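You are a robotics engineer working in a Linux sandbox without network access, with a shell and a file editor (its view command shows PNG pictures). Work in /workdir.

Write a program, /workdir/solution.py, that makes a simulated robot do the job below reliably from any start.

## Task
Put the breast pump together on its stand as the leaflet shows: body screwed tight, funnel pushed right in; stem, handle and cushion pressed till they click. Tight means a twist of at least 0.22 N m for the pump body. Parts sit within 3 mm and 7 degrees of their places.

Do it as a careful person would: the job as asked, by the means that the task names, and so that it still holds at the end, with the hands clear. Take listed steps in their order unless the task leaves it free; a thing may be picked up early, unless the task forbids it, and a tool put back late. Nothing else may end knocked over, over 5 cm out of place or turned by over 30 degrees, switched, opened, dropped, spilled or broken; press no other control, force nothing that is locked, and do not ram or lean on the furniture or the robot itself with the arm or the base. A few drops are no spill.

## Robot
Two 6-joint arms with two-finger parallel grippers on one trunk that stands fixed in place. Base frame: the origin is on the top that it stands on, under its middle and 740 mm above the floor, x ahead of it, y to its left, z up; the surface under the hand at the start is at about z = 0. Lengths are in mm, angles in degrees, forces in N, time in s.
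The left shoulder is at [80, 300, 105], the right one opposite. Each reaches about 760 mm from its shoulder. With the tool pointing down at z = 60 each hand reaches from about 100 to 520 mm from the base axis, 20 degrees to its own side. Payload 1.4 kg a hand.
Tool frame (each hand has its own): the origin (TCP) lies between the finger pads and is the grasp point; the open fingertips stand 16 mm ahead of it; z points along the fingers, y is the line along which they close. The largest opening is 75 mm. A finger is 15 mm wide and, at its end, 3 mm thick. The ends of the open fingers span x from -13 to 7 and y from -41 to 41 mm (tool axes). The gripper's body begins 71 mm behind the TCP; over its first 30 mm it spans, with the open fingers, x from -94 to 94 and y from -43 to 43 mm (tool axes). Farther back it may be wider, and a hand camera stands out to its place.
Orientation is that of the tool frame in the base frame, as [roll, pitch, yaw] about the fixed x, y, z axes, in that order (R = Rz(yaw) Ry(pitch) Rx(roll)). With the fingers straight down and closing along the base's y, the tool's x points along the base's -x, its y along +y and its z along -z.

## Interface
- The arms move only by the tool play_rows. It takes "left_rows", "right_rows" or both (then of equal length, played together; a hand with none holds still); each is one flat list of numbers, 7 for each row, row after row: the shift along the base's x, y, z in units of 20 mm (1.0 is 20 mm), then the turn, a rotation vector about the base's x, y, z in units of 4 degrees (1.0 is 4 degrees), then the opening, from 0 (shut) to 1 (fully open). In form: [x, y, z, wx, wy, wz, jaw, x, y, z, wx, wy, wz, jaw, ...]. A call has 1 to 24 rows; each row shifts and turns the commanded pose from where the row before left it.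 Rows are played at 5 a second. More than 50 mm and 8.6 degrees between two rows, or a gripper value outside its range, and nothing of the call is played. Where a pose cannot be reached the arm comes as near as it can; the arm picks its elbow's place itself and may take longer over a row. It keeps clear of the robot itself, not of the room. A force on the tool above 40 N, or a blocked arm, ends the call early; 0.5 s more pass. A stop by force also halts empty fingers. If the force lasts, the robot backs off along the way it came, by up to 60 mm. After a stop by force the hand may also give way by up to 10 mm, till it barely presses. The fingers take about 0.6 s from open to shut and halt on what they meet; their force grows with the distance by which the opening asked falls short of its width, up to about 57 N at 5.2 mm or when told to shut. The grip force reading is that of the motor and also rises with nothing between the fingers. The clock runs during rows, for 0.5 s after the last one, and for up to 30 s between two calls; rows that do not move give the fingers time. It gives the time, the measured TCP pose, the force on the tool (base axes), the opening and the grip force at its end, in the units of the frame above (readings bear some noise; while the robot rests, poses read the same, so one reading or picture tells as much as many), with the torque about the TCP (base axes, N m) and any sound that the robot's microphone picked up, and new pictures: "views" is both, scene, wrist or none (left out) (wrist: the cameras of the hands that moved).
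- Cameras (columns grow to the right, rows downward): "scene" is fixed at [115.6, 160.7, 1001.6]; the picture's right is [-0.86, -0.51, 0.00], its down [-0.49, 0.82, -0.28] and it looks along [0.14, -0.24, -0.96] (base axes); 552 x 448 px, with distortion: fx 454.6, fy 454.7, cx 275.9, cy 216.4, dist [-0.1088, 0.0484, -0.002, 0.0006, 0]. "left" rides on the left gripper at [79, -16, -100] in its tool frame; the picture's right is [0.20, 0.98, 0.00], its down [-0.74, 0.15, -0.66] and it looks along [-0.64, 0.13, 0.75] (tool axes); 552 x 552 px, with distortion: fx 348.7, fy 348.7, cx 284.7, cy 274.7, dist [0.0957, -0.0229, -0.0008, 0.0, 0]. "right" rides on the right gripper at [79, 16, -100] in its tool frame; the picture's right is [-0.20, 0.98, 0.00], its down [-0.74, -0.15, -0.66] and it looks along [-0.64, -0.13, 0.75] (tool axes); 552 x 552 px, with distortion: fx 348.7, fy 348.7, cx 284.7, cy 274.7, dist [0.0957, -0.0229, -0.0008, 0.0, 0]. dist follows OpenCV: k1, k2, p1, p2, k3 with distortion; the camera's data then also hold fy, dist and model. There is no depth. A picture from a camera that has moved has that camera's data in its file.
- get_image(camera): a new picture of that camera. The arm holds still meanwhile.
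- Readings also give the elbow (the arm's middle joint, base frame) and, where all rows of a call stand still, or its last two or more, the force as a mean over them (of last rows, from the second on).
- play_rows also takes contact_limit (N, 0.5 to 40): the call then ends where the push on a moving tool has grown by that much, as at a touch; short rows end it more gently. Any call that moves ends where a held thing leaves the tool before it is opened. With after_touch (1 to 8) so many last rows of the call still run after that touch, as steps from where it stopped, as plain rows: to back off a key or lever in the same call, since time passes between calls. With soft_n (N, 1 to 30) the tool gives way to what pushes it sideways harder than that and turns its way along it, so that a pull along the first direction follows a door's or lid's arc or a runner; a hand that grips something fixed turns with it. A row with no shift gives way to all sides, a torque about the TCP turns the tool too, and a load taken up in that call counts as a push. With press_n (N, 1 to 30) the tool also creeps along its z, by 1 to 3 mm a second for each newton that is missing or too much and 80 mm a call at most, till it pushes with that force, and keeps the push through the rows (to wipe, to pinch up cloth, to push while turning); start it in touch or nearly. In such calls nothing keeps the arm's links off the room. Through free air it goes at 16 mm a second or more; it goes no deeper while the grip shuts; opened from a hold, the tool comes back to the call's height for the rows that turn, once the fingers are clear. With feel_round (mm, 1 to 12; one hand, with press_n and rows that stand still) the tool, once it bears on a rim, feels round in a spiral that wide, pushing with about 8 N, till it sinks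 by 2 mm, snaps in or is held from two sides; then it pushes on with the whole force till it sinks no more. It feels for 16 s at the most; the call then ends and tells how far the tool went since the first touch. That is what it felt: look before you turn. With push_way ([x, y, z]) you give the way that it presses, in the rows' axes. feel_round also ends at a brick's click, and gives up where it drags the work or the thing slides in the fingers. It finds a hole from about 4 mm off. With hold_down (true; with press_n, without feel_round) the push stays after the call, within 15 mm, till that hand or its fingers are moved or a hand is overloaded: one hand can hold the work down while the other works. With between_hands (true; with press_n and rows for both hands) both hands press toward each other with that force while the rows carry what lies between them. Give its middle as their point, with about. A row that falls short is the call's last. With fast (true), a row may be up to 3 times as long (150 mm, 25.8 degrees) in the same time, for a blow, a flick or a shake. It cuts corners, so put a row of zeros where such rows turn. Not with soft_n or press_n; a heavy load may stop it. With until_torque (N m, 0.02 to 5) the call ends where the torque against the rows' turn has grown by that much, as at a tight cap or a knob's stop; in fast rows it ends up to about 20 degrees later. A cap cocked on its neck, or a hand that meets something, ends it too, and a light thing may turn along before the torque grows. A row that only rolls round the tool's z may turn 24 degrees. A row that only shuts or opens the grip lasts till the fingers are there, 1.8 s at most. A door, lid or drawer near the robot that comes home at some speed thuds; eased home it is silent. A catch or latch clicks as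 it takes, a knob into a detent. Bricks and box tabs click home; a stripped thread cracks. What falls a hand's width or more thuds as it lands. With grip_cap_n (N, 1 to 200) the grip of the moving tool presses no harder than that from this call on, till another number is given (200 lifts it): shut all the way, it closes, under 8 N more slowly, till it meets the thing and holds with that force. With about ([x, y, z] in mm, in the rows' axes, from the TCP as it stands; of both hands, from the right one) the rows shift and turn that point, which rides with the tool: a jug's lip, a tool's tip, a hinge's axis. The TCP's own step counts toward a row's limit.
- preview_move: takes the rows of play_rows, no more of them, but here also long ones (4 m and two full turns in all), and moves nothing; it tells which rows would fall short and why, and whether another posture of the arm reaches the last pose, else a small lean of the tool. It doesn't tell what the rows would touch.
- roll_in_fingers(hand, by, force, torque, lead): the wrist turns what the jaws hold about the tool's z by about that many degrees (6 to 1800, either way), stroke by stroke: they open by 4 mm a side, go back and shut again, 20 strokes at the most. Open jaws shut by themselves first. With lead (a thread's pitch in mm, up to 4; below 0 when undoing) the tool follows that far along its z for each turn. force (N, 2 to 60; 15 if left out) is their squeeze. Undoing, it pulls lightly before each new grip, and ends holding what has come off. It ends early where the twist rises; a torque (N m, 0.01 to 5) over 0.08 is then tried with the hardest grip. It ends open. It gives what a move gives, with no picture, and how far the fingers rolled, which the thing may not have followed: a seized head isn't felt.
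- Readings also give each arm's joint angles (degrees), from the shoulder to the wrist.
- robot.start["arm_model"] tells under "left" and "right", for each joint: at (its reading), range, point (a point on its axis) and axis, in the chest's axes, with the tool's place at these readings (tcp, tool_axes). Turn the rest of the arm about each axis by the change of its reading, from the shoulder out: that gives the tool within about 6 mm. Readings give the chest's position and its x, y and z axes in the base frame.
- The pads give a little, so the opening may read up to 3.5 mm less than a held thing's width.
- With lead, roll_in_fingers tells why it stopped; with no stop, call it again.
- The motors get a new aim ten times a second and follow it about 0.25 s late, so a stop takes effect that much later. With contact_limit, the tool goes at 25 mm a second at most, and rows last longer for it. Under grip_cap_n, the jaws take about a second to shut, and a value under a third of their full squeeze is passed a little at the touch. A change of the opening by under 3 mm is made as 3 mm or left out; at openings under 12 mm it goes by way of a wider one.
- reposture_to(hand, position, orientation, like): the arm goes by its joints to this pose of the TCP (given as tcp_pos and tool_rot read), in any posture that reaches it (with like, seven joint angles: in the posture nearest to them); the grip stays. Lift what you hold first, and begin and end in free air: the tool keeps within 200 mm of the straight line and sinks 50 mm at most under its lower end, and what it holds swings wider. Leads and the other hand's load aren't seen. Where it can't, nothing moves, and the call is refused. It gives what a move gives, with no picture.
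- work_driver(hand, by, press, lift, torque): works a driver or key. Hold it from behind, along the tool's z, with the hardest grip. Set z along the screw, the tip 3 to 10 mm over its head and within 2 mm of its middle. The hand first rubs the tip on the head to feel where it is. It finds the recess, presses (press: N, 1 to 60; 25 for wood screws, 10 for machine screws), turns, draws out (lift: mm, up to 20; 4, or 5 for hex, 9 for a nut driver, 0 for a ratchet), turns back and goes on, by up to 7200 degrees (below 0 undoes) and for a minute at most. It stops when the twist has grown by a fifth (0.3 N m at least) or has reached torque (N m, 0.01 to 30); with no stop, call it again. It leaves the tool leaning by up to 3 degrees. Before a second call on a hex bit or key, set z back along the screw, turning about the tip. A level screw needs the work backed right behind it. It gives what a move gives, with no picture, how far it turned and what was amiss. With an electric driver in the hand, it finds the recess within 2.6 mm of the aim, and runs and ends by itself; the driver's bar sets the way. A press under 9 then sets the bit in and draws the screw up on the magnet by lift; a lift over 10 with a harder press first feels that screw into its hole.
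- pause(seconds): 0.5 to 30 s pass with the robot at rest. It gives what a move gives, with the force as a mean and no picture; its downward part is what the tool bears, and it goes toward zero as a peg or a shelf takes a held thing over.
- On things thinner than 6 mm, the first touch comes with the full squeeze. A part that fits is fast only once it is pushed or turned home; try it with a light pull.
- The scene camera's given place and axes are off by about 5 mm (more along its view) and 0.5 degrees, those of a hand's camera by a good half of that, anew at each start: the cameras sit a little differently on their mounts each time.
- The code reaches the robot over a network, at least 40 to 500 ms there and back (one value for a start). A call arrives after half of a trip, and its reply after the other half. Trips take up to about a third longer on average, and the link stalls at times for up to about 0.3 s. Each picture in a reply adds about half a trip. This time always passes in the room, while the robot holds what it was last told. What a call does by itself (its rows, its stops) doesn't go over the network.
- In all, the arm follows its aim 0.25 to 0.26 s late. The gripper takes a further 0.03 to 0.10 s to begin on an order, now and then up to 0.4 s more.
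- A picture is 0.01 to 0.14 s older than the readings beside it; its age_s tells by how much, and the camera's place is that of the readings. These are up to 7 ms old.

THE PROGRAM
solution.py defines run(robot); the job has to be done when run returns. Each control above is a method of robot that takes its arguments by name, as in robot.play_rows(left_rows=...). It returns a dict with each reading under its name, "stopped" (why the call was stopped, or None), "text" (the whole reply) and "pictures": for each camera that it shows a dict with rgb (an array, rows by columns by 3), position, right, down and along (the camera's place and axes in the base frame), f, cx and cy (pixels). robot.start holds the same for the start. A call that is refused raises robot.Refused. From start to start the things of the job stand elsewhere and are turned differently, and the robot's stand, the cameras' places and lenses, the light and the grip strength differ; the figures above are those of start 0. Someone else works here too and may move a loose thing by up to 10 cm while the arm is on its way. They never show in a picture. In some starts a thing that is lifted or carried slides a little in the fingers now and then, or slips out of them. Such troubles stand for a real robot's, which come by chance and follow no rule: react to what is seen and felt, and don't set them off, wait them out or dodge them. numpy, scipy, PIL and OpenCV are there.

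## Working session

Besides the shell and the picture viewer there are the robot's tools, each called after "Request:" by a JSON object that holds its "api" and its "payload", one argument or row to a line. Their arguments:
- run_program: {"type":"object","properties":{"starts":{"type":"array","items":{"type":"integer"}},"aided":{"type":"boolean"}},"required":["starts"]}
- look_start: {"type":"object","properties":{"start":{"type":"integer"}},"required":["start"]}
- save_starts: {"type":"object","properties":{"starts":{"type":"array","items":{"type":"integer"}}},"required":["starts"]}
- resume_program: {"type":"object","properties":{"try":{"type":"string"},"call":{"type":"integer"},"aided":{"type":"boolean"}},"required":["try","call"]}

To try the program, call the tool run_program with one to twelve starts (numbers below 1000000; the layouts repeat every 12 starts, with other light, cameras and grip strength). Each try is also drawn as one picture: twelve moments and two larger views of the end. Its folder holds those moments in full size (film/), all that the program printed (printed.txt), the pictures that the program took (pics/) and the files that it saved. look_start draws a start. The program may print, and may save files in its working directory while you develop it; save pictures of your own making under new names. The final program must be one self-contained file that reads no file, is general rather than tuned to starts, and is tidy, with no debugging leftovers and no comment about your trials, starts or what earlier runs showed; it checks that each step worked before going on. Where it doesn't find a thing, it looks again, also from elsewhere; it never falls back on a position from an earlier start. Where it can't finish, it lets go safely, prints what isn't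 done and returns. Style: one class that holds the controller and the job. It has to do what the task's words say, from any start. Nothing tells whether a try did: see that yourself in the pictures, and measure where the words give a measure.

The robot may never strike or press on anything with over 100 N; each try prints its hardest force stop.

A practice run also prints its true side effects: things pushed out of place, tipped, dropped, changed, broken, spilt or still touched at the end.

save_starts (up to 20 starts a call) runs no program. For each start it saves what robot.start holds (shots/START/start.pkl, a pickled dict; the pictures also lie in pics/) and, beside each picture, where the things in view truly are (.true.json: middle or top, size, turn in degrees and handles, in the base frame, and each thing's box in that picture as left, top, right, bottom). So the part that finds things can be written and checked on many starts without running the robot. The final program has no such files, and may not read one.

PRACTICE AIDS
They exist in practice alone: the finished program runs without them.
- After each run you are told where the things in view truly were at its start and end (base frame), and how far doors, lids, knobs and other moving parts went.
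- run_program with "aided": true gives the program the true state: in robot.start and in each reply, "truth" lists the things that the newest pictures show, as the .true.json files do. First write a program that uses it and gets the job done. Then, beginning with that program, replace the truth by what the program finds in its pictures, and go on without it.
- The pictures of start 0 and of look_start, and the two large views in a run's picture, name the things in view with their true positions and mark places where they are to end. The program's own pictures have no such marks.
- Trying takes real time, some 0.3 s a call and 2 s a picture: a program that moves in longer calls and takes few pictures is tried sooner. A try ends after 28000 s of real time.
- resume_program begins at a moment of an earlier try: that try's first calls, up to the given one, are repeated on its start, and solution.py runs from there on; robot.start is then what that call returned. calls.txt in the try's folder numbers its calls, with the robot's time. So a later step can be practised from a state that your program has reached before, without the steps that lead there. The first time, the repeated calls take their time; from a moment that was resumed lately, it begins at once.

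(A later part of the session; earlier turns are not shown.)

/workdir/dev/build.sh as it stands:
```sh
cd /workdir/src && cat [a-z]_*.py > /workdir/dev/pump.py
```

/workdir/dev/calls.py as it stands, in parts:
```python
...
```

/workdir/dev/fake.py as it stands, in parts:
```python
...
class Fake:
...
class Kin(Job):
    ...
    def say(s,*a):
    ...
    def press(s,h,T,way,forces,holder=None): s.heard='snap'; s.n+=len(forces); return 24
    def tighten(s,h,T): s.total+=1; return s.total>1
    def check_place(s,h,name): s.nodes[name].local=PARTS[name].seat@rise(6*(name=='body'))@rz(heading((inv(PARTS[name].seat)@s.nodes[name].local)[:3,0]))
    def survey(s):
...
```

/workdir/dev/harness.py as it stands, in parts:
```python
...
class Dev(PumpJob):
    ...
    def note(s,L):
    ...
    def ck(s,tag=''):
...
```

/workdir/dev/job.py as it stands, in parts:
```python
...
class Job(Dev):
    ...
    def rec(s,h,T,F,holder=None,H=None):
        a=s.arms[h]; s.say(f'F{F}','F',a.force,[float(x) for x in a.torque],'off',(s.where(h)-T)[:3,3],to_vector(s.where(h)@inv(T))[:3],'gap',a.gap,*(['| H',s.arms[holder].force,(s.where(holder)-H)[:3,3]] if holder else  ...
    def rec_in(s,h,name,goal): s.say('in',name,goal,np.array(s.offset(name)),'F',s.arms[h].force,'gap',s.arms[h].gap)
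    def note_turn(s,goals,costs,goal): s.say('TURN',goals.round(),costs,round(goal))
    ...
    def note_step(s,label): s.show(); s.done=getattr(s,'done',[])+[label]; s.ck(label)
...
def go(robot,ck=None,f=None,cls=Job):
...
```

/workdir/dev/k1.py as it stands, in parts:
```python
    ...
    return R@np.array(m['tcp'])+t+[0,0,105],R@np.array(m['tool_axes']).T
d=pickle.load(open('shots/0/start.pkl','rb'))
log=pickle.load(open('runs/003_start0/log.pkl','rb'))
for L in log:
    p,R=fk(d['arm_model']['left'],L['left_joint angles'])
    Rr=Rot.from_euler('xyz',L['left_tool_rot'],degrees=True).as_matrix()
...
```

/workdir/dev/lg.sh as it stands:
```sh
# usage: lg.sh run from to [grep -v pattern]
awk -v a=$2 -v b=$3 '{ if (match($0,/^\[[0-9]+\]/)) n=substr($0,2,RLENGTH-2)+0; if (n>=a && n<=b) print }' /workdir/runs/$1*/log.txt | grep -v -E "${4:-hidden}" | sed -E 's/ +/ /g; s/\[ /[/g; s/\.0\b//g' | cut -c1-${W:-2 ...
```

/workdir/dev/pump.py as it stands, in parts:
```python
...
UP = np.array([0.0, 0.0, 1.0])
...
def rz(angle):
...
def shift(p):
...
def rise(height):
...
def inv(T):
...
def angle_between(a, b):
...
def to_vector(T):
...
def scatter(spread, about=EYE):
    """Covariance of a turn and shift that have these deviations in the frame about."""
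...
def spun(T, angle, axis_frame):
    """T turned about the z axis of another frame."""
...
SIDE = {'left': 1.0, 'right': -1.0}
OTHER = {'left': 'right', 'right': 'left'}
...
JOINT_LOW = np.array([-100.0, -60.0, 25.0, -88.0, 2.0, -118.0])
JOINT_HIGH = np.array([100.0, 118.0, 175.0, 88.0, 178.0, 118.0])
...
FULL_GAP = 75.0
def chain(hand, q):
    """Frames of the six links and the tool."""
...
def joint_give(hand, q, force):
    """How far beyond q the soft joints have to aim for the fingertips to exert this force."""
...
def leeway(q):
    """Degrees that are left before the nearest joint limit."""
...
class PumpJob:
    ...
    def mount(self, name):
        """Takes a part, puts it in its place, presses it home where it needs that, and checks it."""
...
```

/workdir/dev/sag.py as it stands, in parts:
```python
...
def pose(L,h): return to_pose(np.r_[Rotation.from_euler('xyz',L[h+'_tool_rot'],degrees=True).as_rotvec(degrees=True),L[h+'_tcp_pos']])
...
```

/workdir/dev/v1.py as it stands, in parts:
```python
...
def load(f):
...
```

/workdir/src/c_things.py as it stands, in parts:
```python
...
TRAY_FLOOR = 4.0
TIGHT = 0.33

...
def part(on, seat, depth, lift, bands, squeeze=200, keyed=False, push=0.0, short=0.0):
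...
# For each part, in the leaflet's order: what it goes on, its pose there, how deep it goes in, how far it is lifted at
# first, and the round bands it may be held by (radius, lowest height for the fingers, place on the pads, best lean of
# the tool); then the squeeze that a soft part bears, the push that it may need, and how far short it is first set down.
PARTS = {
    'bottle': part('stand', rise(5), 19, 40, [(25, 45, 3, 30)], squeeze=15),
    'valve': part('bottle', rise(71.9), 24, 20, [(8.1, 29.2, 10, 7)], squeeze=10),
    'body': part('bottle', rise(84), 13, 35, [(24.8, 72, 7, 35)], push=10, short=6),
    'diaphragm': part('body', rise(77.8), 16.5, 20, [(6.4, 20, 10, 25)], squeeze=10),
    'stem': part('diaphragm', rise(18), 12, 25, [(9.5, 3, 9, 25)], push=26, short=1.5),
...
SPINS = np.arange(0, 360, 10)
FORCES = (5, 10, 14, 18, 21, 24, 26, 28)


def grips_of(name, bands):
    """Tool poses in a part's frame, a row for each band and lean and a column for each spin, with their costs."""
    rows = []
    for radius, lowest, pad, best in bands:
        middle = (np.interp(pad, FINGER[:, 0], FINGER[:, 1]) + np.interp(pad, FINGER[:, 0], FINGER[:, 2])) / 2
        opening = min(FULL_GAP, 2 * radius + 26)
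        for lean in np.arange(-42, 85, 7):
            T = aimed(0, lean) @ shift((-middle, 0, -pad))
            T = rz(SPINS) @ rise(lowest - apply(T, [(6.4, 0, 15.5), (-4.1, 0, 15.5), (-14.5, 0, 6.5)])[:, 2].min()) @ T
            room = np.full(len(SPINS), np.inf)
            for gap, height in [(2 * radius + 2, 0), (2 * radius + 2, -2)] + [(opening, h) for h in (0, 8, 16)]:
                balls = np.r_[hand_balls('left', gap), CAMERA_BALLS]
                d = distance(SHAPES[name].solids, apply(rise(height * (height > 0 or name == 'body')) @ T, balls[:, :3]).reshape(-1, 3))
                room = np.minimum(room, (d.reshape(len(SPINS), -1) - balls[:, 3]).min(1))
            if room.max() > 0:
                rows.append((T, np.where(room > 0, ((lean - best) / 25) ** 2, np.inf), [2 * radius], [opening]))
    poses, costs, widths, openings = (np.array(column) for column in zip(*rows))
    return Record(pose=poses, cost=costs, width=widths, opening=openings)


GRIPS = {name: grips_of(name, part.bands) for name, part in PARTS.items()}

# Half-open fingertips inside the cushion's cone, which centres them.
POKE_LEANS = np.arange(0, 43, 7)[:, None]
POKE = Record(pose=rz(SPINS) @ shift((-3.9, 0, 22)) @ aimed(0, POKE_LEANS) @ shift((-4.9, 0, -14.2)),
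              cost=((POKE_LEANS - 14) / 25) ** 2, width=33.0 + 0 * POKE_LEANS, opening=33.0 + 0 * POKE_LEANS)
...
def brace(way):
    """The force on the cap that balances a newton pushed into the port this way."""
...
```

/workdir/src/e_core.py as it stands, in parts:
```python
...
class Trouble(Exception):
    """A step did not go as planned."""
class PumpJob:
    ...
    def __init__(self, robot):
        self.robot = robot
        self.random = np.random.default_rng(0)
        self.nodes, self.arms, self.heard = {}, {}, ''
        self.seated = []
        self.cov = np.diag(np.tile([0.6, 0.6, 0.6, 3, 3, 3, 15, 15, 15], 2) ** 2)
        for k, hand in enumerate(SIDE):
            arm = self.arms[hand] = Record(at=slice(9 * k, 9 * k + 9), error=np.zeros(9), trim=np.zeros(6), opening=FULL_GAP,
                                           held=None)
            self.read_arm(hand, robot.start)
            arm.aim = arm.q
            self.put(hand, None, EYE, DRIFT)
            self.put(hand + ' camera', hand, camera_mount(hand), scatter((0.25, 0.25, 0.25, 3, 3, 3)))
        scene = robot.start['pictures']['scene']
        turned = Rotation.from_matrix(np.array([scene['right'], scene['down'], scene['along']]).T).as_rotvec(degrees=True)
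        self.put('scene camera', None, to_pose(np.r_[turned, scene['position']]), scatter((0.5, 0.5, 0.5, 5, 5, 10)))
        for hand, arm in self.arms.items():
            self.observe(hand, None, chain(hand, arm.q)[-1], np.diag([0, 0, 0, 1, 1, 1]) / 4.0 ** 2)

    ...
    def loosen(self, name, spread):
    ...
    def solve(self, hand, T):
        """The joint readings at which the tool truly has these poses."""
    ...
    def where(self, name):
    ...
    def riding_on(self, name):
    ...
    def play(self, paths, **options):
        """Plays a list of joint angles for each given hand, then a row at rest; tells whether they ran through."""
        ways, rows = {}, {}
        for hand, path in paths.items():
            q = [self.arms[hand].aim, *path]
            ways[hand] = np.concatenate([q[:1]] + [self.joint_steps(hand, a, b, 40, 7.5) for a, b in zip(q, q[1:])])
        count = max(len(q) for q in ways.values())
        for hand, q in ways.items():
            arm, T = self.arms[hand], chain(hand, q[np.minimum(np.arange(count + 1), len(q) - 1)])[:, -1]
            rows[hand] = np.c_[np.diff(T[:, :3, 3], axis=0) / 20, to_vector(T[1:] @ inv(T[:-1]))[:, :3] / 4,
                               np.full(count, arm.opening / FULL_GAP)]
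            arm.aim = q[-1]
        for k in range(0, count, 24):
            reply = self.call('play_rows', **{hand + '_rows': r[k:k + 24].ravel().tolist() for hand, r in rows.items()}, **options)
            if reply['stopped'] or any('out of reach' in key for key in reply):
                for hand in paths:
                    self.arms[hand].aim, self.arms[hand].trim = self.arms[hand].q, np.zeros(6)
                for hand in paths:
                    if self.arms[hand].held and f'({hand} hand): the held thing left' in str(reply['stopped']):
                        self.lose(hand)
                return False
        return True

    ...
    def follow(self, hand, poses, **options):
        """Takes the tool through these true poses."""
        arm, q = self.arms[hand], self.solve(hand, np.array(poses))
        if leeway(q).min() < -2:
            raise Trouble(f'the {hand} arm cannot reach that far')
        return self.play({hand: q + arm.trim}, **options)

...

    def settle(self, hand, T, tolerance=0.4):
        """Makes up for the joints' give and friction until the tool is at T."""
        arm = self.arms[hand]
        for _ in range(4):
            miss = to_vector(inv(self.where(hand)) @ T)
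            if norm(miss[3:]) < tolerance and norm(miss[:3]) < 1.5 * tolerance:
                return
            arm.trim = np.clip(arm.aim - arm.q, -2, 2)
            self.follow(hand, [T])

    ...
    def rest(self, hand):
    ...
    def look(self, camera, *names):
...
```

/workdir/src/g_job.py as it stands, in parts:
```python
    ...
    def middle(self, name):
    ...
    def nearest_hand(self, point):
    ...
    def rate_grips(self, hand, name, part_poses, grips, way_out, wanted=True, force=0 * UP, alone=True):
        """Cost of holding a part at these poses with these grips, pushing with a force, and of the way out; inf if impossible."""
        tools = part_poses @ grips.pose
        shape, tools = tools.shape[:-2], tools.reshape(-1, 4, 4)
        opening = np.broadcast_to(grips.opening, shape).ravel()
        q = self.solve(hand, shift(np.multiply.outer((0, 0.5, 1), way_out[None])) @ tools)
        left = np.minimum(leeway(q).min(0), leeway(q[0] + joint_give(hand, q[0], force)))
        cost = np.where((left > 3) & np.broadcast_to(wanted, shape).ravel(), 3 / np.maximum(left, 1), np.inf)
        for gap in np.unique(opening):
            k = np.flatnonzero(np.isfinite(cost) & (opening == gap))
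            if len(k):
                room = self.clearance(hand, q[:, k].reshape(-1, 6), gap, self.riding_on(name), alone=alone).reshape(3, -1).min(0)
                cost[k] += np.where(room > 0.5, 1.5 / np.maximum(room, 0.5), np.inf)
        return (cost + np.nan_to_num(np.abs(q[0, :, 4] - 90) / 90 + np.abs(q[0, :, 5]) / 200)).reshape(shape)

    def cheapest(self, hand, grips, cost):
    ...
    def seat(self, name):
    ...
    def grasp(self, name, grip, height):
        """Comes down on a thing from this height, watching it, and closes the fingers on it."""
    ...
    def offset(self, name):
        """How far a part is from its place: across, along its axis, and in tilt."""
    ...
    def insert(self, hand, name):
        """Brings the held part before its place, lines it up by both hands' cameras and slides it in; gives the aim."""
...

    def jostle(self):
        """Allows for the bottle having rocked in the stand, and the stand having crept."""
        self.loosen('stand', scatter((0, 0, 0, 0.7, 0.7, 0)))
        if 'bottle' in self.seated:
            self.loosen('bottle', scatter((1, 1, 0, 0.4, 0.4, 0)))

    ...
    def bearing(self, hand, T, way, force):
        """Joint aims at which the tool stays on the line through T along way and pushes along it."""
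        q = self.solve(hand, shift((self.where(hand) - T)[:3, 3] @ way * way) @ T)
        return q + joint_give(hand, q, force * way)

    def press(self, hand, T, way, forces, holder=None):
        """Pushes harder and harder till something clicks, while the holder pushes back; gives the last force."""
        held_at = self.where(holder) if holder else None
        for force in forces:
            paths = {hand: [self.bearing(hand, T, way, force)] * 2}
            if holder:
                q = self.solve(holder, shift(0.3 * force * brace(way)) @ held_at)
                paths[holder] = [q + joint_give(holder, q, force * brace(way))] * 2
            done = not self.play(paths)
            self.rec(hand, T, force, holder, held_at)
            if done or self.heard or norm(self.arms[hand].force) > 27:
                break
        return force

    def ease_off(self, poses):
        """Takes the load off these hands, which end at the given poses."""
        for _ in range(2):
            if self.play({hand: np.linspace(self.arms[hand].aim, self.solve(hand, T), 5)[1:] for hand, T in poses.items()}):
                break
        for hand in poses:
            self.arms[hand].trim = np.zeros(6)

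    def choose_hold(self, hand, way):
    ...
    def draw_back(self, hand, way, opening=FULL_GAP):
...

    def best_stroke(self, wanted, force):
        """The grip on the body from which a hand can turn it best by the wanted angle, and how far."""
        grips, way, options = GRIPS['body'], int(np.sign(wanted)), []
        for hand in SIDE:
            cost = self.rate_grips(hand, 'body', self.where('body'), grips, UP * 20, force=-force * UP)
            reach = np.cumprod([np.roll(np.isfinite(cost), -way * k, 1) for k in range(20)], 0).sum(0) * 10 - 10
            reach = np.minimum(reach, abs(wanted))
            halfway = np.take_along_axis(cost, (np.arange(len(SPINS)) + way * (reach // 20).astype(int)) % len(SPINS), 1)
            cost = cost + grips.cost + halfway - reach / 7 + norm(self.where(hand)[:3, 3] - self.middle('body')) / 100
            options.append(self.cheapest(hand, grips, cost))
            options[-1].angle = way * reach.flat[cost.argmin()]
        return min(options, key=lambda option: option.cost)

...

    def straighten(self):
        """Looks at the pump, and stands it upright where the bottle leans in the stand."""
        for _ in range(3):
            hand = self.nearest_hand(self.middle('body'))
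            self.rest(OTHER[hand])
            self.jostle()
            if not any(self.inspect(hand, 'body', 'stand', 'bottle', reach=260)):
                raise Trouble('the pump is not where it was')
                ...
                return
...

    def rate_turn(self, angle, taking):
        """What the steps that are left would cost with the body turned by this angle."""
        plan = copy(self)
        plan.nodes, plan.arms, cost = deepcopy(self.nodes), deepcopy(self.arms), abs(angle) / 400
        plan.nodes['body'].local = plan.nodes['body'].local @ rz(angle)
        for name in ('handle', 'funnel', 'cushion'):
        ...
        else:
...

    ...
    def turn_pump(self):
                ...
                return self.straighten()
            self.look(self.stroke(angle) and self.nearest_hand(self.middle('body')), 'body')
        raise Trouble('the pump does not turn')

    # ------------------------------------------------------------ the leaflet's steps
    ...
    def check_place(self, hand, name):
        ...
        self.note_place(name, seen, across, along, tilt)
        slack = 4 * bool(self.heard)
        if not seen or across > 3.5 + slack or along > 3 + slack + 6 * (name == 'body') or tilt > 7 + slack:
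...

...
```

```bash
cd /workdir; python - <<'E'
import pickle
s=pickle.load(open('shots/0/start.pkl','rb'))
print([j['range'] for j in s['arm_model']['left']['joints']] if 'joints' in s['arm_model']['left'] else s['arm_model']['left'])
import re
def sub(f,a,b):
    t=open(f).read(); assert t.count(a)==1,(f,a,t.count(a)); open(f,'w').write(t.replace(a,b))
c,e,g='src/c_things.py','src/e_core.py','src/g_job.py'
sub(e,"""        for _ in range(4):
            miss = to_vector(inv(self.where(hand)) @ T)
            if norm(miss[3:]) < tolerance and norm(miss[:3]) < 1.5 * tolerance:
                return
            arm.trim = np.clip(arm.aim - arm.q, -2, 2)
""","""        for allowed in np.linspace(tolerance, tolerance + 0.8, 7):
            miss = to_vector(inv(self.where(hand)) @ T)
            if norm(miss[3:]) < allowed and norm(miss[:3]) < 1.5 * allowed:
                return
            arm.trim = np.clip(0.4 * arm.trim + 0.6 * (arm.aim - arm.q), -2, 2)
""")
sub(e,"tolerance=0.4):","tolerance=0.5):")
sub(e,"q = [self.arms[hand].aim, *path]","q = [self.arms[hand].aim, *np.clip(path, JOINT_LOW, JOINT_HIGH)]")
sub(e,"if leeway(q).min() < -2:","if leeway(q).min() < -8:")
sub(c,"""    for radius, lowest, pad, best in bands:""","""    for radius, lowest, pad, best, play in bands:""")
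sub(c,"opening = min(FULL_GAP, 2 * radius + 26)","opening = min(FULL_GAP, 2 * (radius + play))")
t=open(c).read()
t=re.sub(r"\[\((\d[\d.]*, [\d.]+, \d+, \d+)\)\](, (squeeze|push|keyed))",r"[(\1, 13)]\2",t)
t=t.replace("(8.1, 29.2, 10, 7, 13)","(8.1, 29, 10, 7, 5.5)").replace("(29.5, 18, 10, 0, 13)], squeeze=7, short=4.5","(29.5, 20.5, 10, 0, 13)], squeeze=7, short=2.5")
t=t.replace("best lean of\n# the tool)","best lean of\n# the tool, room beside the open fingers)")
t=t.replace("FORCES = (5, 10, 14, 18, 21, 24, 26, 28)","FORCES = (4, 4, 4, 8, 12, 16, 19, 22, 24, 26, 28, 30, 32, 34)")
t=t.replace("shift((-3.9, 0, 22))","shift((-3.9, 0, 16))")
t=t.replace("TIGHT = 0.33","THREAD, TIGHT = 830, 0.36")
t=t.replace("for name, part in PARTS.items()}\n","for name, part in PARTS.items()}\nSIDE_HOLD = grips_of('bottle', [(25, 60, 10, 70, 13)])\n",1)
open(c,'w').write(t)
sub(g,"gap, self.riding_on(name), alone=alone)","gap, [name], alone=alone)")
sub(g,"return q + joint_give(hand, q, force * way)","return q + self.arms[hand].trim + joint_give(hand, q, force * way)")
sub(g,"paths[holder] = [q + joint_give(holder, q, force * brace(way))] * 2","paths[holder] = [q + self.arms[holder].trim + joint_give(holder, q, force * brace(way))] * 2")
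sub(g,"""            if self.play({hand: np.linspace(self.arms[hand].aim, self.solve(hand, T), 5)[1:] for hand, T in poses.items()}):
                break
        for hand in poses:
            self.arms[hand].trim = np.zeros(6)
""","""            if self.play({hand: np.linspace(self.arms[hand].aim, self.solve(hand, T) + self.arms[hand].trim, 5)[1:]
                          for hand, T in poses.items()}):
                break
""")
t=open(g).read()
a,b=t.index("    def best_stroke"),t.index("    def straighten")
t=t[:a]+'''    def imagined(self):
        """A copy of the estimate to plan with."""
        plan = copy(self)
        plan.nodes, plan.arms = deepcopy(self.nodes), deepcopy(self.arms)
        return plan

    def best_stroke(self, hand, wanted, force, alone=True):
        """The grip on the body from which a hand can turn it best by the wanted angle, and how far."""
        grips, way = GRIPS['body'], int(np.sign(wanted))
        cost = self.rate_grips(hand, 'body', self.where('body'), grips, UP * 20, force=-force * UP, alone=alone)
        reach = np.cumprod([np.roll(np.isfinite(cost), -way * k, 1) for k in range(20)], 0).sum(0) * 10 - 10
        reach = np.minimum(reach, abs(wanted))
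        halfway = np.take_along_axis(cost, (np.arange(len(SPINS)) + way * (reach // 20).astype(int)) % len(SPINS), 1)
        cost = cost + grips.cost + halfway + (abs(wanted) - reach) / 7 + norm(self.where(hand)[:3, 3] - self.middle('body')) / 100
        grip = self.cheapest(hand, grips, cost)
        grip.angle = way * reach.flat[cost.argmin()]
        return grip

    def stroke(self, wanted, force=0):
        """Turns the body once by up to the wanted angle, bearing down on it; gives the angle."""
        grip = min((self.best_stroke(hand, wanted, force) for hand in SIDE), key=lambda option: option.cost)
        hand = grip.hand
        self.rest(OTHER[hand])
        self.grasp('body', grip, 20)
        T = self.where(hand)
        poses = spun(T, np.linspace(0, grip.angle, int(abs(grip.angle) // 5) + 2), self.where('body'))
        if force:
            self.play({hand: [self.bearing(hand, T, -UP, force)] * 2})
        self.play({hand: [self.bearing(hand, rise(-0.2 * force) @ P, -UP, force) for P in poses]})
        self.rec(hand, poses[-1], force)
        if force:
            self.ease_off({hand: poses[-1]})
        return self.end_stroke(hand, T)

    def end_stroke(self, hand, T):
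        """Takes in how far the hand has turned the body since it was at T, and lets go; gives that angle."""
        node, turned = self.nodes['body'], to_vector(self.where(hand) @ inv(T))[2]
        node.local = node.local @ rz(turned) @ rise(max(min(turned / 120, 0), min(-self.offset('body')[1], 0)))
        self.loosen('body', scatter((0.3, 0.3, 4, 0.2, 0.2, 0.7)))
        self.jostle(2)
        self.draw_back(hand, 20 * UP)
        return turned

    def choose_twist(self, holder):
        """The grips for holding the bottle with this hand and twisting the body with the other."""
        cost = self.rate_grips(holder, 'bottle', self.where('bottle'), SIDE_HOLD, 12 * UP, np.isfinite(SIDE_HOLD.cost))
        plan = self.imagined()
        plan.nodes['body'].local = plan.nodes['body'].local @ rz(-30)
        cost += plan.rate_grips(holder, 'bottle', self.where('bottle'), SIDE_HOLD, 12 * UP, np.isfinite(cost))
        hold = self.cheapest(holder, SIDE_HOLD, cost + SIDE_HOLD.cost)
        if not np.isfinite(hold.cost):
            return hold, hold
        plan = self.imagined()
        plan.arms[holder].q, plan.arms[holder].gap = self.solve(holder, self.where('bottle') @ hold.pose), hold.width
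        return hold, plan.best_stroke(OTHER[holder], -30, 0, alone=False)

    def tighten(self):
        """Twists the body while the other hand holds the bottle; tells whether it has become tight."""
        hold, grip = min(map(self.choose_twist, SIDE), key=lambda pair: pair[0].cost + pair[1].cost)
        self.note('TWIST', hold.hand, hold.cost, grip.cost)
        if not np.isfinite(hold.cost + grip.cost):
            return False
        hand, arm, holder = grip.hand, self.arms[grip.hand], self.arms[hold.hand]
        self.rest(hand)
        self.grasp('bottle', hold, 12)
        self.grasp('body', grip, 20)
        T, axis, before = self.where(hand), self.where('body'), arm.torque[2] - holder.torque[2]
        H = self.where(hold.hand)
        for angle in np.arange(1, 30, 1.0):
            self.follow(hand, [spun(T, -angle, axis)])
            twist = (arm.torque[2] - holder.torque[2] - before) / 2
            self.note('twist', angle, arm.torque, holder.torque, round(twist, 2), arm.force, holder.force, to_vector(inv(T) @ self.where(hand)), to_vector(inv(H) @ self.where(hold.hand)))
            if twist > TIGHT:
                break
        self.end_stroke(hand, T)
        self.draw_back(hold.hand, 12 * UP)
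        return twist > TIGHT

    def screw(self):
        """Runs the body down its thread, then tightens it."""
        for _ in range(20):
            down = self.screwed > THREAD
            if down and self.tighten():
                return self.straighten()
            self.screwed -= self.stroke(-70 if down else -150, PARTS['body'].push)
        raise Trouble('the body does not get tight')

'''+t[b:]
t=t.replace('''        plan = copy(self)
        plan.nodes, plan.arms, cost = deepcopy(self.nodes), deepcopy(self.arms), abs(angle) / 400
''','''        plan, cost = self.imagined(), abs(angle) / 400
''')
t=t.replace('''    def jostle(self):
        """Allows for the bottle having rocked in the stand, and the stand having crept."""
        self.loosen('stand', scatter((0, 0, 0, 0.7, 0.7, 0)))
        if 'bottle' in self.seated:
            self.loosen('bottle', scatter((1, 1, 0, 0.4, 0.4, 0)))''','''    def jostle(self, times=1):
        """Allows for the bottle having rocked in the stand, and the stand having crept."""
        self.loosen('stand', times * scatter((0, 0, 0, 0.7, 0.7, 0)))
        if 'bottle' in self.seated:
            self.loosen('bottle', times * scatter((1, 1, 0, 0.4, 0.4, 0)))''')
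t=t.replace("""            self.look(self.stroke(angle) and self.nearest_hand(self.middle('body')), 'body')
""","""            self.stroke(angle)
            self.look(min(SIDE, key=lambda h: norm(self.where(h)[:3, 3] - self.middle('body'))), 'body')
""")
t=t.replace("slack = 4 * bool(self.heard)","slack = 4 if self.heard else 2 if part.push > 10 else 0")
open(g,'w').write(t)
sub(e,"self.seated = []","self.seated, self.screwed = [], 0.0")
sub('dev/job.py',"    def rec_in(","    screwed=0.0\n    def note(s,*a):\n        if isinstance(a[0],dict): return super().note(a[0])\n        with np.printoptions(precision=2): s.say(*a)\n    def rec_in(")
sub('dev/fake.py',"    def tighten(s,h,T): s.total+=1; return s.total>1\n","    def tighten(s):\n        n=s.n; super().tighten(); return s.n>n\n")
sub('dev/fake.py',"'TURN',","'TURN','TWIST',")
E
sh dev/build.sh; grep -n "part('" src/c_things.py; (python dev/fake.py 0 1 2 3 4 5 & python dev/fake.py 6 7 8 9 10 11; wait); grep -h -A2 "TWIST\|TROUBLE\|Traceback" /tmp/fake/{0,1,2,3,4,5,6,7,8,9,10,11}.txt | cut -c1-150 | tr '\n' ';' | sed 's/--;/\n/g' | sed -E 's/([0-9]\.[0-9])[0-9]+/\1/g'
```

```text
{'at': [0.27, 24.8, 0.01, 74.22, 80.82, 89.92, 0.37], 'range': [[-148.0, 173.0], [-88.0, 118.0], [0.0, 0.0], [2.0, 175.0], [-88.0, 88.0], [2.0, 178.0], [-118.0, 118.0]], 'point': [[60.0, 300.0, -40.9], [80.0, 299.9, 0.0], [80.0, 299.9, 0.0], [190.7, 299.4, 239.7], [442.1, 298.2, 260.5], [481.8, 298.0, 186.6], [442.4, 298.2, 151.2]], 'axis': [[0.0, 0.0, -1.0], [0.0047, 1.0, 0.0], [0.0, 0.0, 0.0], [0.0047, 1.0, 0.0], [0.0047, 1.0, 0.0], [1.0, -0.0047, 0.0027], [-0.0027, 0.0013, 1.0]], 'slides': [False, False, False, False, False, False, False], 'tcp': [398.8, 297.9, 20.1], 'tool_axes': [[-1.0, -0.0018, -0.0027], [-0.0018, 1.0, -0.0013], [0.0027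, -0.0013, -1.0]]}
62:    'bottle': part('stand', rise(5), 19, 40, [(25, 45, 3, 30, 13)], squeeze=15),
63:    'valve': part('bottle', rise(71.9), 24, 20, [(8.1, 29, 10, 7, 5.5)], squeeze=10),
64:    'body': part('bottle', rise(84), 13, 35, [(24.8, 72, 7, 35, 13)], push=10, short=6),
65:    'diaphragm': part('body', rise(77.8), 16.5, 20, [(6.4, 20, 10, 25, 13)], squeeze=10),
66:    'stem': part('diaphragm', rise(18), 12, 25, [(9.5, 3, 9, 25, 13)], push=26, short=1.5),
67:    'handle': part('body', rise(86.1), 12, 25, [(24.5, 1, 9, 25, 13)], keyed=True, push=26, short=1.5),
68:    'funnel': part('body', PORT @ rise(27.8), 26, 20, [(29.8, 60, 8, 0, 13)], push=26, short=1.5),
69:    'cushion': part('funnel', rise(49.5), 13, 20, [(29.5, 20.5, 10, 0, 13)], squeeze=7, short=2.5),
trouble: the body does not get tight
0 calls 321 pics 71 rows 1652 cpu 11 ['body in place']
1 calls 459 pics 110 rows 1951 cpu 15 ['pump upright']
trouble: the left arm cannot reach that far
2 calls 217 pics 51 rows 1082 cpu 4 ['body in place']
3 calls 461 pics 110 rows 1981 cpu 14 ['pump upright']
trouble: the left arm cannot reach that far
4 calls 233 pics 53 rows 1194 cpu 4 ['body in place']
trouble: the left arm cannot reach that far
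5 calls 222 pics 51 rows 1171 cpu 5 ['body in place']
6 calls 483 pics 113 rows 2152 cpu 16 ['pump upright']
trouble: the left arm cannot reach that far
7 calls 227 pics 51 rows 1147 cpu 5 ['body in place']
8 calls 459 pics 110 rows 1967 cpu 14 ['pump upright']
trouble: no free way for the left arm
9 calls 176 pics 45 rows 935 cpu 8 ['body in place']
trouble: the left arm cannot reach that far
10 calls 292 pics 65 rows 1525 cpu 8 ['body in place']
trouble: the body does not get tight
11 calls 325 pics 71 rows 1700 cpu 8 ['body in place']
TWIST left 0.7 inf;GRASP body right cost 1.6 lean 42 -70;TWIST left 0.5 inf;GRASP body right cost 1.3 lean 35 -70;TWIST left 2.3 inf;GRASP body right cost 1.3 lean 35 -70;TWIST left 1.7 inf;GRASP body right cost 1.3 lean 35 -70;TWIST left 0.4 inf;GRASP body right cost 1.3 lean 35 -70;TWIST left 0.9 inf;GRASP body right cost 1.9 lean 42 -70;TWIST left 0.4 inf;GRASP body right cost 1.3 lean 35 -70;TWIST left 2.0 inf;GRASP body right cost 1.3 lean 35 -70;TWIST left 2.1 inf;GRASP body right cost 1.3 lean 35 -70;TWIST left 0.4 inf;GRASP body right cost 1.3 lean 35 -70;TWIST left 0.9 inf;GRASP body right cost 2.3 lean 42 -70;TWIST left 0.4 inf;GRASP body right cost 1.3 lean 35 -70;TWIST left 1.6 inf;GRASP body right cost 1.3 lean 35 -70;TROUBLE the body does not get tight [('screw', 1386)];Traceback (most recent call last):;  File "/workdir/dev/pump.py", line 1509, in attempt;    return step(*arguments);
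Traceback (most recent call last):;  File "/workdir/dev/fake.py", line 46, in <module>;    try: s.run();
TWIST left 0.7 7.2;GRASP bottle left cost 0.8 lean 70 ;GRASP body right cost 7.2 lean 56 -10;
TWIST right 1.2 7.8;GRASP bottle right cost 1.3 lean 70 ;GRASP body left cost 7.8 lean 49 0;TROUBLE the left arm cannot reach that far [('screw', 1383), ('tighten', 37), ('tighten', 1370), ('follow', 809)];Traceback (most recent call last):;  File "/workdir/dev/pump.py", line 1509, in attempt;    return step(*arguments);
Traceback (most recent call last):;  File "/workdir/dev/fake.py", line 46, in <module>;    try: s.run();
TWIST left 1.0 3.4;GRASP bottle left cost 1.0 lean 70 ;GRASP body right cost 3.4 lean 35 -30;
TWIST left 3.3 inf;GRASP body left cost 1.3 lean 35 -70;TWIST right 1.0 12.0;GRASP bottle right cost 1.0 lean 70 ;GRASP body left cost 12.1 lean 56 0;TROUBLE the left arm cannot reach that far [('screw', 1383), ('tighten', 37), ('tighten', 1370), ('follow', 809)];Traceback (most recent call last):;  File "/workdir/dev/pump.py", line 1509, in attempt;    return step(*arguments);
Traceback (most recent call last):;  File "/workdir/dev/fake.py", line 46, in <module>;    try: s.run();
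TWIST left 0.6 inf;GRASP body left cost 1.3 lean 42 -70;TWIST right 3.2 7.9;GRASP bottle right cost 3.2 lean 70 ;GRASP body left cost 8.0 lean 49 0;TROUBLE the left arm cannot reach that far [('screw', 1383), ('tighten', 37), ('tighten', 1370), ('follow', 809)];Traceback (most recent call last):;  File "/workdir/dev/pump.py", line 1509, in attempt;    return step(*arguments);
Traceback (most recent call last):;  File "/workdir/dev/fake.py", line 46, in <module>;    try: s.run();
TWIST left 2.4 13.8;GRASP bottle left cost 2.4 lean 70 ;GRASP body right cost 13.9 lean 63 0;
TWIST right 0.5 8.6;GRASP bottle right cost 0.5 lean 70 ;GRASP body left cost 8.7 lean 42 0;TROUBLE the left arm cannot reach that far [('screw', 1383), ('tighten', 37), ('tighten', 1370), ('follow', 809)];Traceback (most recent call last):;  File "/workdir/dev/pump.py", line 1509, in attempt;    return step(*arguments);
Traceback (most recent call last):;  File "/workdir/dev/fake.py", line 46, in <module>;    try: s.run();
TWIST left 0.5 8.7;GRASP bottle left cost 0.5 lean 70 ;GRASP body right cost 8.8 lean 56 -20;
TWIST left 1.6 5.0;GRASP bottle left cost 1.6 lean 70 ;TROUBLE no free way for the left arm [('screw', 1383), ('tighten', 37), ('tighten', 1365), ('grasp', 30), ('grasp', 21), ('grasp', 1097), ('travel', 9;Traceback (most recent call last):;  File "/workdir/dev/pump.py", line 1509, in attempt;    return step(*arguments);
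Traceback (most recent call last):;  File "/workdir/dev/fake.py", line 46, in <module>;    try: s.run();
TWIST left 1.0 inf;GRASP body left cost 1.7 lean 42 -70;TWIST left 2.9 inf;GRASP body left cost 1.3 lean 35 -70;TWIST left 1.7 inf;GRASP body left cost 1.3 lean 35 -70;TWIST left 0.8 inf;GRASP body left cost 1.3 lean 35 -70;TWIST left 1.0 inf;GRASP body left cost 1.3 lean 35 -70;TWIST left 0.7 inf;GRASP body left cost 2.0 lean 42 -70;TWIST left 2.6 inf;GRASP body left cost 1.3 lean 35 -70;TWIST left 2.0 inf;GRASP body left cost 1.3 lean 35 -70;TWIST right 0.9 12.6;GRASP bottle right cost 0.9 lean 70 ;GRASP body left cost 12.6 lean 56 0;TROUBLE the left arm cannot reach that far [('screw', 1383), ('tighten', 37), ('tighten', 1370), ('follow', 809)];Traceback (most recent call last):;  File "/workdir/dev/pump.py", line 1509, in attempt;    return step(*arguments);
Traceback (most recent call last):;  File "/workdir/dev/fake.py", line 46, in <module>;    try: s.run();
TWIST left 1.0 inf;GRASP body left cost 1.7 lean 42 -70;TWIST left 2.9 inf;GRASP body left cost 1.3 lean 35 -70;TWIST left 1.6 inf;GRASP body left cost 1.3 lean 35 -70;TWIST left 0.8 inf;GRASP body left cost 1.3 lean 35 -70;TWIST left 0.9 inf;GRASP body left cost 1.3 lean 35 -70;TWIST left 0.7 inf;GRASP body left cost 2.0 lean 42 -70;TWIST left 2.6 inf;GRASP body left cost 1.3 lean 35 -70;TWIST left 2.0 inf;GRASP body left cost 1.3 lean 35 -70;TWIST left 0.7 inf;GRASP body left cost 1.3 lean 35 -70;TWIST left 1.1 inf;GRASP body left cost 1.3 lean 35 -70;TWIST left 0.6 inf;GRASP body left cost 2.3 lean 42 -70;TWIST left 2.3 inf;GRASP body left cost 1.3 lean 35 -70;TWIST left 2.3 inf;GRASP body left cost 1.3 lean 35 -70;TROUBLE the body does not get tight [('screw', 1386)];Traceback (most recent call last):;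  File "/workdir/dev/pump.py", line 1509, in attempt;    return step(*arguments);
Traceback (most recent call last):;  File "/workdir/dev/fake.py", line 46, in <module>;    try: s.run();
```

```bash
cd /workdir; cat > dev/k2.py <<'E'
import sys; sys.path.insert(0,'/workdir/dev')
from fake import *
os.makedirs('/tmp/fake',exist_ok=True); os.chdir('/tmp/fake')
for n in sys.argv[1:]:
    r=Fake(n); s=r.job=Kin(r); s.survey()
    for nm in('bottle','valve','body'): s.nodes[nm].parent,s.nodes[nm].local=PARTS[nm].on,PARTS[nm].seat
    s.nodes['stand'].local=shift(s.where('stand')[:3,3]); o=[]; t=time.process_time()
    for a in range(0,360,30):
        s.nodes['body'].local=PARTS['body'].seat@rz(a)
        h,g=s.choose_twist()
        o.append(f"{h.hand[0]}{h.cost:.0f}+{g.cost:.0f}({angle_between(h.pose[:3,2],-UP)*-np.sign(h.pose[2,0]):.0f},{angle_between(g.pose[:3,2],-UP):.0f})" if np.isfinite(h.cost+g.cost) else '-')
    print(n,*o,round(time.process_time()-t))
E
python - <<'E'
def sub(f,a,b):
    t=open(f).read(); assert t.count(a)==1,(f,a,t.count(a)); open(f,'w').write(t.replace(a,b))
c,e,g='src/c_things.py','src/e_core.py','src/g_job.py'
sub(c,"def grips_of(name, bands):","def grips_of(name, bands, leans=range(-42, 85, 7)):")
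sub(c,"for lean in np.arange(-42, 85, 7):","for lean in leans:")
sub(c,"((lean - best) / 25) ** 2, np.inf)","((lean - best) / 25) ** 2 if best is not None else 0, np.inf)")
sub(c,"[(25, 60, 10, 70, 13)])","[(25, 62, 12, None, 13)], (-74, -70, -65, -60, 65, 70, 74))")
t=open(g).read()
a,b=t.index("    def choose_twist"),t.index("    def tighten")
t=t[:a]+'''    def choose_twist(self):
        """The grips for holding the bottle with one hand and twisting the body with the other."""
        pairs = []
        for holder in SIDE:
            plan, cost = self.imagined(), SIDE_HOLD.cost
            for _ in range(2):
                cost = cost + plan.rate_grips(holder, 'bottle', self.where('bottle'), SIDE_HOLD, 12 * UP, np.isfinite(cost)) / 2
                plan.nodes['body'].local = plan.nodes['body'].local @ rz(-TWIST)
            plan = self.imagined()
            for _ in range(12):
                hold = self.cheapest(holder, SIDE_HOLD, cost)
                if np.isfinite(hold.cost):
                    cost[:, cost.min(0).argmin()] = np.inf
                    plan.arms[holder].q, plan.arms[holder].gap = self.solve(holder, self.where('bottle') @ hold.pose), hold.width
                    pairs.append((hold, plan.best_stroke(OTHER[holder], -TWIST, 0, alone=False)))
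        return min(pairs, key=lambda pair: pair[0].cost + pair[1].cost, default=(hold, hold))

'''+t[b:]
t=t.replace("hold, grip = min(map(self.choose_twist, SIDE), key=lambda pair: pair[0].cost + pair[1].cost)","hold, grip = self.choose_twist()")
t=t.replace("        cost = cost + grips.cost + halfway + (abs(wanted) - reach) / 7","        cost = np.where(reach < min(abs(wanted), TWIST), np.inf, cost + grips.cost + halfway + (abs(wanted) - reach) / 7)\n        cost = cost")
t=t.replace("np.arange(1, 30, 1.0)","np.arange(1, TWIST, 1.0)")
open(g,'w').write(t)
sub(c,"THREAD, TIGHT = 830, 0.36","THREAD, TWIST, TIGHT = 830, 20, 0.36")
E
sh dev/build.sh; (python dev/k2.py 0 1 2 3 4 5 & python dev/k2.py 6 7 8 9 10 11; wait)
```

```text
6 r1+3(70,35) r1+3(70,42) r1+3(-60,42) r1+3(74,35) r1+3(74,35) r1+3(74,35) r1+3(74,35) r1+3(74,42) r1+4(74,42) r1+3(74,35) r1+3(74,35) r1+3(74,35) 16
7 r1+3(70,35) r1+3(70,42) r1+4(74,35) r1+3(74,35) r1+3(74,35) r1+3(74,35) r1+3(74,35) r1+3(74,42) r1+4(74,42) r1+3(74,35) r1+3(74,35) r1+3(74,35) 18
8 l1+4(70,42) l1+4(-60,35) l1+4(-60,35) l1+4(-60,35) l1+4(74,42) l1+5(74,42) l1+4(-60,35) l1+4(-60,35) l1+4(-60,35) l1+4(-60,35) l1+4(74,35) l1+4(-60,42) 23
9 l1+4(70,42) l1+4(70,42) l1+4(-60,35) l1+4(-60,35) l1+4(74,42) l1+5(74,42) l1+4(-60,35) l1+4(-60,35) l1+4(74,35) l1+4(74,35) l1+4(74,35) l1+4(-60,42) 21
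10 r1+4(70,35) r1+5(74,21) r1+5(74,21) r1+4(74,35) r1+4(74,35) r1+4(74,35) r1+4(74,35) r1+5(74,21) r1+4(74,42) r1+4(74,35) r1+4(74,35) r1+4(74,35) 15
11 r1+4(70,35) r1+4(74,21) r1+4(74,21) r1+4(74,35) r1+4(74,35) r1+4(74,35) r1+4(74,35) r1+4(74,21) r1+4(74,42) r1+4(74,35) r1+4(74,35) r1+4(74,35) 15
0 r1+5(-60,35) l1+5(70,42) l1+5(74,35) l1+5(74,35) l1+5(74,35) r1+5(-60,35) r1+5(-60,35) l1+4(-60,35) l1+4(-60,35) l1+4(-60,35) l1+5(74,35) l1+4(-60,42) 20
1 l1+4(-60,35) l1+4(-60,35) l1+4(-60,35) l1+4(74,35) l1+4(-60,42) l1+5(74,42) l1+4(-60,35) l1+4(-60,35) l1+4(-60,35) l1+4(-60,35) l1+5(74,35) l1+4(-60,42) 20
2 l1+4(-60,35) l1+4(-60,35) l1+4(-60,35) l1+4(-60,35) l1+4(-60,42) l1+5(-60,35) l1+4(-60,35) l1+4(-60,35) l1+4(-60,35) l1+4(-60,35) l1+5(74,35) l1+4(-60,42) 20
3 l1+4(70,42) l1+4(70,42) l1+4(74,35) l1+4(74,35) l1+4(74,35) l0+4(74,42) l1+4(-60,35) l1+4(74,35) l1+4(74,35) l1+4(74,35) l1+4(74,35) l1+5(74,35) 21
4 r1+3(70,35) r1+3(-60,35) r1+4(74,35) r1+3(-60,35) r1+3(74,35) r1+3(-60,35) r1+3(-60,35) r1+3(-60,35) r1+4(74,35) r1+3(74,35) r1+3(74,35) r1+3(-60,35) 18
5 l1+4(-60,35) l1+5(70,42) l1+4(74,35) l1+4(-60,35) l1+5(74,35) l1+5(74,42) l1+4(-60,35) l1+4(-60,35) l1+4(-60,35) l1+4(-60,35) l1+5(74,35) l1+4(-60,42) 19
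```

```bash
cd /workdir; cat > solution.py <<'E'
import sys; sys.path.insert(0,'/workdir/dev')
from job import *
class J(Job):
    def tighten(s):
        s.ck('before tighten'); return super().tighten()
def f(s):
    s.screw(); s.note_step('tight')
def run(robot): go(robot,'/workdir/runs/031_start20/ck108.pkl',f,J)
E
```

```text
(no output)
```

Request:
{"api": "resume_program", "payload": {
  "try": "031_start20",
  "call": 108,
  "aided": true
}}

```text
start 20: the program ran to its end; ended at 374 s after 133 calls; force stops 0; side effects: none; picture: runs/035_start20/film.png
truly, at the start (base frame, mm): pump stand middle [305.0, -36.0, 12.0], turned 102.0 degrees; milk collecting bottle middle [394.0, 177.0, 52.0], turned -95.0 degrees; duckbill valve middle [255.0, 197.0, 23.0], turned -141.0 degrees; pump diaphragm middle [316.0, -190.0, 15.0], turned 88.0 degrees; pump funnel middle [381.0, -298.0, 39.0], turned -101.0 degrees; pump body middle [394.0, 283.0, 51.0], turned -95.0 degrees; pull stem middle [294.0, -339.0, 21.0], turned -101.0 degrees; pump handle middle [429.0, -381.0, 56.0], turned -101.0 degrees; funnel cushion middle [348.0, -395.0, 19.0], turned -101.0 degrees; blue drying tray middle [366.0, -348.0, 53.0], turned -101.0 degrees; grey drying tray middle [345.0, 242.0, 16.0], turned -95.0 degrees; folded blue t-shirt middle [594.0, 344.0, 30.0], turned 91.0 degrees; folded grey t-shirt middle [598.0, 351.0, 10.0], turned 89.0 degrees; yellow whale t-shirt middle [604.0, -447.0, 33.0], its own corners (two of the hem, then the upper outer ends) [[692.0, -412.0, 13.0], [610.0, -407.0, 2.0], [527.0, -379.0, 4.0], [639.0, -539.0, 1.0]], the middle of its top edge [523.0, -485.0, 6.0], 21% lying open; breast pump leaflet middle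 [621.0, -84.0, 133.0], turned -86.0 degrees
truly, at the end (base frame, mm): pump stand middle [304.0, -37.0, 12.0], turned 102.0 degrees; milk collecting bottle middle [304.0, -37.0, 53.0], turned 143.0 degrees; pump diaphragm middle [316.0, -190.0, 15.0], turned 88.0 degrees; pump body middle [294.0, -41.0, 136.0], turned 22.0 degrees; pull stem middle [294.0, -339.0, 21.0], turned -101.0 degrees; pump handle middle [429.0, -381.0, 56.0], turned -101.0 degrees; grey drying tray middle [345.0, 242.0, 16.0], turned -95.0 degrees; blue drying tray middle [366.0, -348.0, 53.0], turned -101.0 degrees; breast pump leaflet middle [621.0, -84.0, 133.0], turned -86.0 degrees; folded blue t-shirt middle [594.0, 344.0, 30.0], turned 91.0 degrees; folded grey t-shirt middle [598.0, 351.0, 10.0], turned 89.0 degrees
```

```bash
cd /workdir; python dev/strokes.py 035 0 999 108 | cut -c1-170; W=220 sh dev/lg.sh 035 170 999 "hidden|F10|F0"
```

```text
109 right cost 5.4 lean 42 -130 | st [305.0, -36.0, 12.0] t0 y102.0 bo 5.0 t0 y-138.0 bo 95.0 t0 y173.0 rel -49
122 right cost 6.1 lean 42 -120 | st [305.0, -36.0, 12.0] t0 y102.0 bo 5.0 t0 y-144.0 bo 94.0 t0 y41.0 rel -175
136 right cost 4.9 lean 35 -130 | st [305.0, -36.0, 12.0] t0 y102.0 bo 5.0 t0 y-148.0 bo 93.0 t0 y-77.0 rel 71
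149 right cost 4.9 lean 35 -130 | st [305.0, -36.0, 12.0] t0 y102.0 bo 5.0 t0 y-151.0 bo 92.0 t0 y153.0 rel -56
165 right cost 8.8 lean 42 -100 | st [305.0, -36.0, 12.0] t0 y102.0 bo 5.0 t0 y-155.0 bo 91.0 t0 y24.0 rel 179
180 right cost 5.0 lean 35 -130 | st [305.0, -36.0, 12.0] t0 y102.0 bo 5.0 t0 y-154.0 bo 90.0 t0 y-75.0 rel 79
193 right cost 5.0 lean 35 -130 | st [305.0, -36.0, 12.0] t0 y102.0 bo 5.0 t0 y-158.0 bo 89.0 t0 y156.0 rel -46
216 right cost 1.0 lean 35 -20 | st [305.0, -36.0, 12.0] t0 y102.0 bo 5.0 t0 y147.0 bo 89.0 t0 y26.0 rel -121
[171] right body q0.55 s0.95 sur14 [0.1 -0.2 2.6 0.4 -0.3 0.6] d142 r-0.6 e[2.4 0.4 1.2] t0
[175] gap 47.9
[180] GRASP body right cost 5 lean 35 -130
[183] right body q0.56 s0.92 sur1 [-0. -0.1 0.7 -0.9 -1.2 -0.3] d162 r1.1 e[2.8 0.9 1.8] t0
[185] right body q0.70 s1.00 sur0 [-0.1 0.2 -0.2 0.3 0.2 0.2] d153 r-0.6 e[1.5 1.2 1.7] t0
[187] gap 48.3
[193] GRASP body right cost 5 lean 35 -130
[196] right body q0.54 s0.93 sur1 [0.1 -0.1 -0.9 0.6 -1.1 -1. ] d155 r1.6 e[1.4 0.2 1.5] t0
[198] right body q0.62 s1.00 sur1 [-0.1 -0. -0.4 0.2 0.1 0.6] d145 r-0.4 e[1.5 0.7 1.1] t0
[201] gap 48.6
[207] CHECKPOINT before tighten cpu 7
[207] TWIST left 1.281098778593031 1.0021968362871736
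[208] GRASP bottle left cost 1.3 lean 60 
[216] gap 48.3
[216] GRASP body right cost 1 lean 35 -20
[218] right body q0.62 s0.93 sur2 [-0.2 0.2 1.2 0.5 -2.4 0.1] d152 r-0.3 e[-0.1 1.6 1.4] t0
[221] right body q0.63 s1.00 sur5 [-0.1 0.1 -0.1 0.1 -1.5 0.4] d144 r-0.6 e[1.4 0. 1.5] t0
[224] gap 48.3
[225] twist 1 [0.08 -0.04 0.16] [0.03 0.01 -0.12] 0.12 [-0.7 -2.2 -0.6] [-0.3 0.4 -0.4] [0.18 0.2 0.06 -0.38 0.9 0.01] [0.01 -0.1 0.06 -0.01 0.01 0. ]
[226] twist 2 [-0.11 0.02 0.17] [-0.07 0.04 -0.08] 0.1 [1.1 1.1 2.1] [0.4 0.4 0.5] [0.52 0. 0.38 0.12 1.11 -0.15] [0.02 -0.09 0.1 -0.07 0.09 0.1 ]
[227] twist 3 [0.04 -0.08 0.22] [0.04 -0.01 -0.14] 0.16 [-0.1 -1.8 1.2] [-0.5 0.5 -0.4] [0.78 0.12 1.09 -0.07 1.02 -0.29] [0.01 -0.1 0.06 0.01 0.23 0.04]
[228] twist 4 [0.04 -0.08 0.25] [0.07 -0.01 -0.19] 0.2 [-2.4 -3. 0.5] [0.2 0.7 0.7] [1.52 0.12 1.63 0.52 1.36 0.08] [-0.12 -0.16 0.36 -0.26 0.45 0.06]
[229] twist 5 [-0.01 -0.09 0.33] [0.01 0.06 -0.28] 0.28 [-1.1 -1.7 0. ] [0.2 0.8 0.3] [1.9 0.32 2.1 0.07 1.5 -0.11] [-0.01 -0.07 0.34 -0.08 0.51 0.04]
[230] twist 6 [-0.05 -0.02 0.35] [0.01 0.02 -0.33] 0.31 [1.5 -0.3 2. ] [-0.6 0.7 0. ] [2.5 0.23 2.72 0.37 1.8 -0.27] [-0.08 -0.15 0.5 -0.05 0.75 0.06]
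[231] twist 7 [-0.03 -0.03 0.39] [0.03 0.03 -0.3 ] 0.32 [2.4 1.2 0.3] [0.3 0.5 0.1] [3.04 0.14 3.27 0.56 2.43 -0.35] [-0.05 -0.14 0.6 -0.11 0.83 0.16]
[232] twist 8 [0.03 -0.03 0.45] [0.07 -0.07 -0.35] 0.38 [-1.3 -3.7 0. ] [-0.1 1. 0.6] [3.48 0.44 3.81 0.31 2.31 0.02] [-0.12 -0.12 0.74 -0.02 1.25 0.05]
[240] right body q0.65 s1.00 sur4 [-0.4 0.2 1.3 -3.5 0.5 -0.4] d198 r-2.2 e[4.5 0.6 1.6] t0
[240] right stand q0.70 s0.70 sur3 [-0.2 -0.2 0.1 0.2 1.4 1.5] d295 r-1.9 e[0.9 -0.7 1.1] t0
[240] right bottle q0.78 s0.34 sur1 [-0.2 0.6 0.1 0.4 -0.1 0.2] d256 r-0.7 e[1. -0. 1.5] t0
[241] TRUE stand [304, -37, 12] t0 y102 | bottle [304, -37, 53] t0 y143 | body [294, -41, 136] t0 y22 |
[241] CHECKPOINT tight cpu 11
```

```bash
cd /workdir; grep -H "CHECKPOINT funnel" runs/031_start*/log.txt | cut -c1-80; cat > solution.py <<'E'
import sys; sys.path.insert(0,'/workdir/dev')
from job import *
import glob,re
def f(s):
    s.mount('cushion'); s.note_step('cushion')
def run(robot):
    # pick the checkpoint whose joint readings match this moment
    best=min(glob.glob('/workdir/runs/031_start1[259]/ck*.pkl'),key=lambda p:norm(chain('right',pickle.load(open(p,'rb'))['arms']['right'].q)[-1][:3,3]-robot.start.get('right_tcp_pos',0)) )
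    print(best); go(robot,CK,f)
E
python dev/calls.py 031_start15 0 0 >/dev/null; python - <<'E'
import pickle
C=pickle.load(open('/workdir/runs/035_start20/calls.pkl','rb')); print(C[0][2].keys())
E
```

```text
runs/031_start12/log.txt:[626] CHECKPOINT funnel in place cpu 48
runs/031_start15/log.txt:[629] CHECKPOINT funnel in place cpu 43
runs/031_start16/log.txt:[973] CHECKPOINT funnel in place cpu 59
runs/031_start19/log.txt:[481] CHECKPOINT funnel in place cpu 38
runs/031_start23/log.txt:[610] CHECKPOINT funnel in place cpu 43
dict_keys(['stopped', 'text', 'time', 'left_tcp_pos', 'left_tool_rot', 'left_ft_force', 'left_wrist_torque', 'left_finger_gap', 'left_finger_force', 'left_joint angles', 'left_elbow', 'right_tcp_pos', 'right_tool_rot', 'right_ft_force', 'right_wrist_torque', 'right_finger_gap', 'right_finger_force', 'right_joint angles', 'right_elbow', 'chest position', 'chest axes', 'taken', 'truth', 'pictures', 'arm_model'])
```

```bash
cd /workdir; cat > solution.py <<'E'
import sys; sys.path.insert(0,'/workdir/dev')
from job import *
def f(s):
    s.mount('cushion'); s.note_step('cushion')
def run(robot): go(robot,'/workdir/runs/031_start19/ck481.pkl',f)
E
```

```text
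(no output)
```

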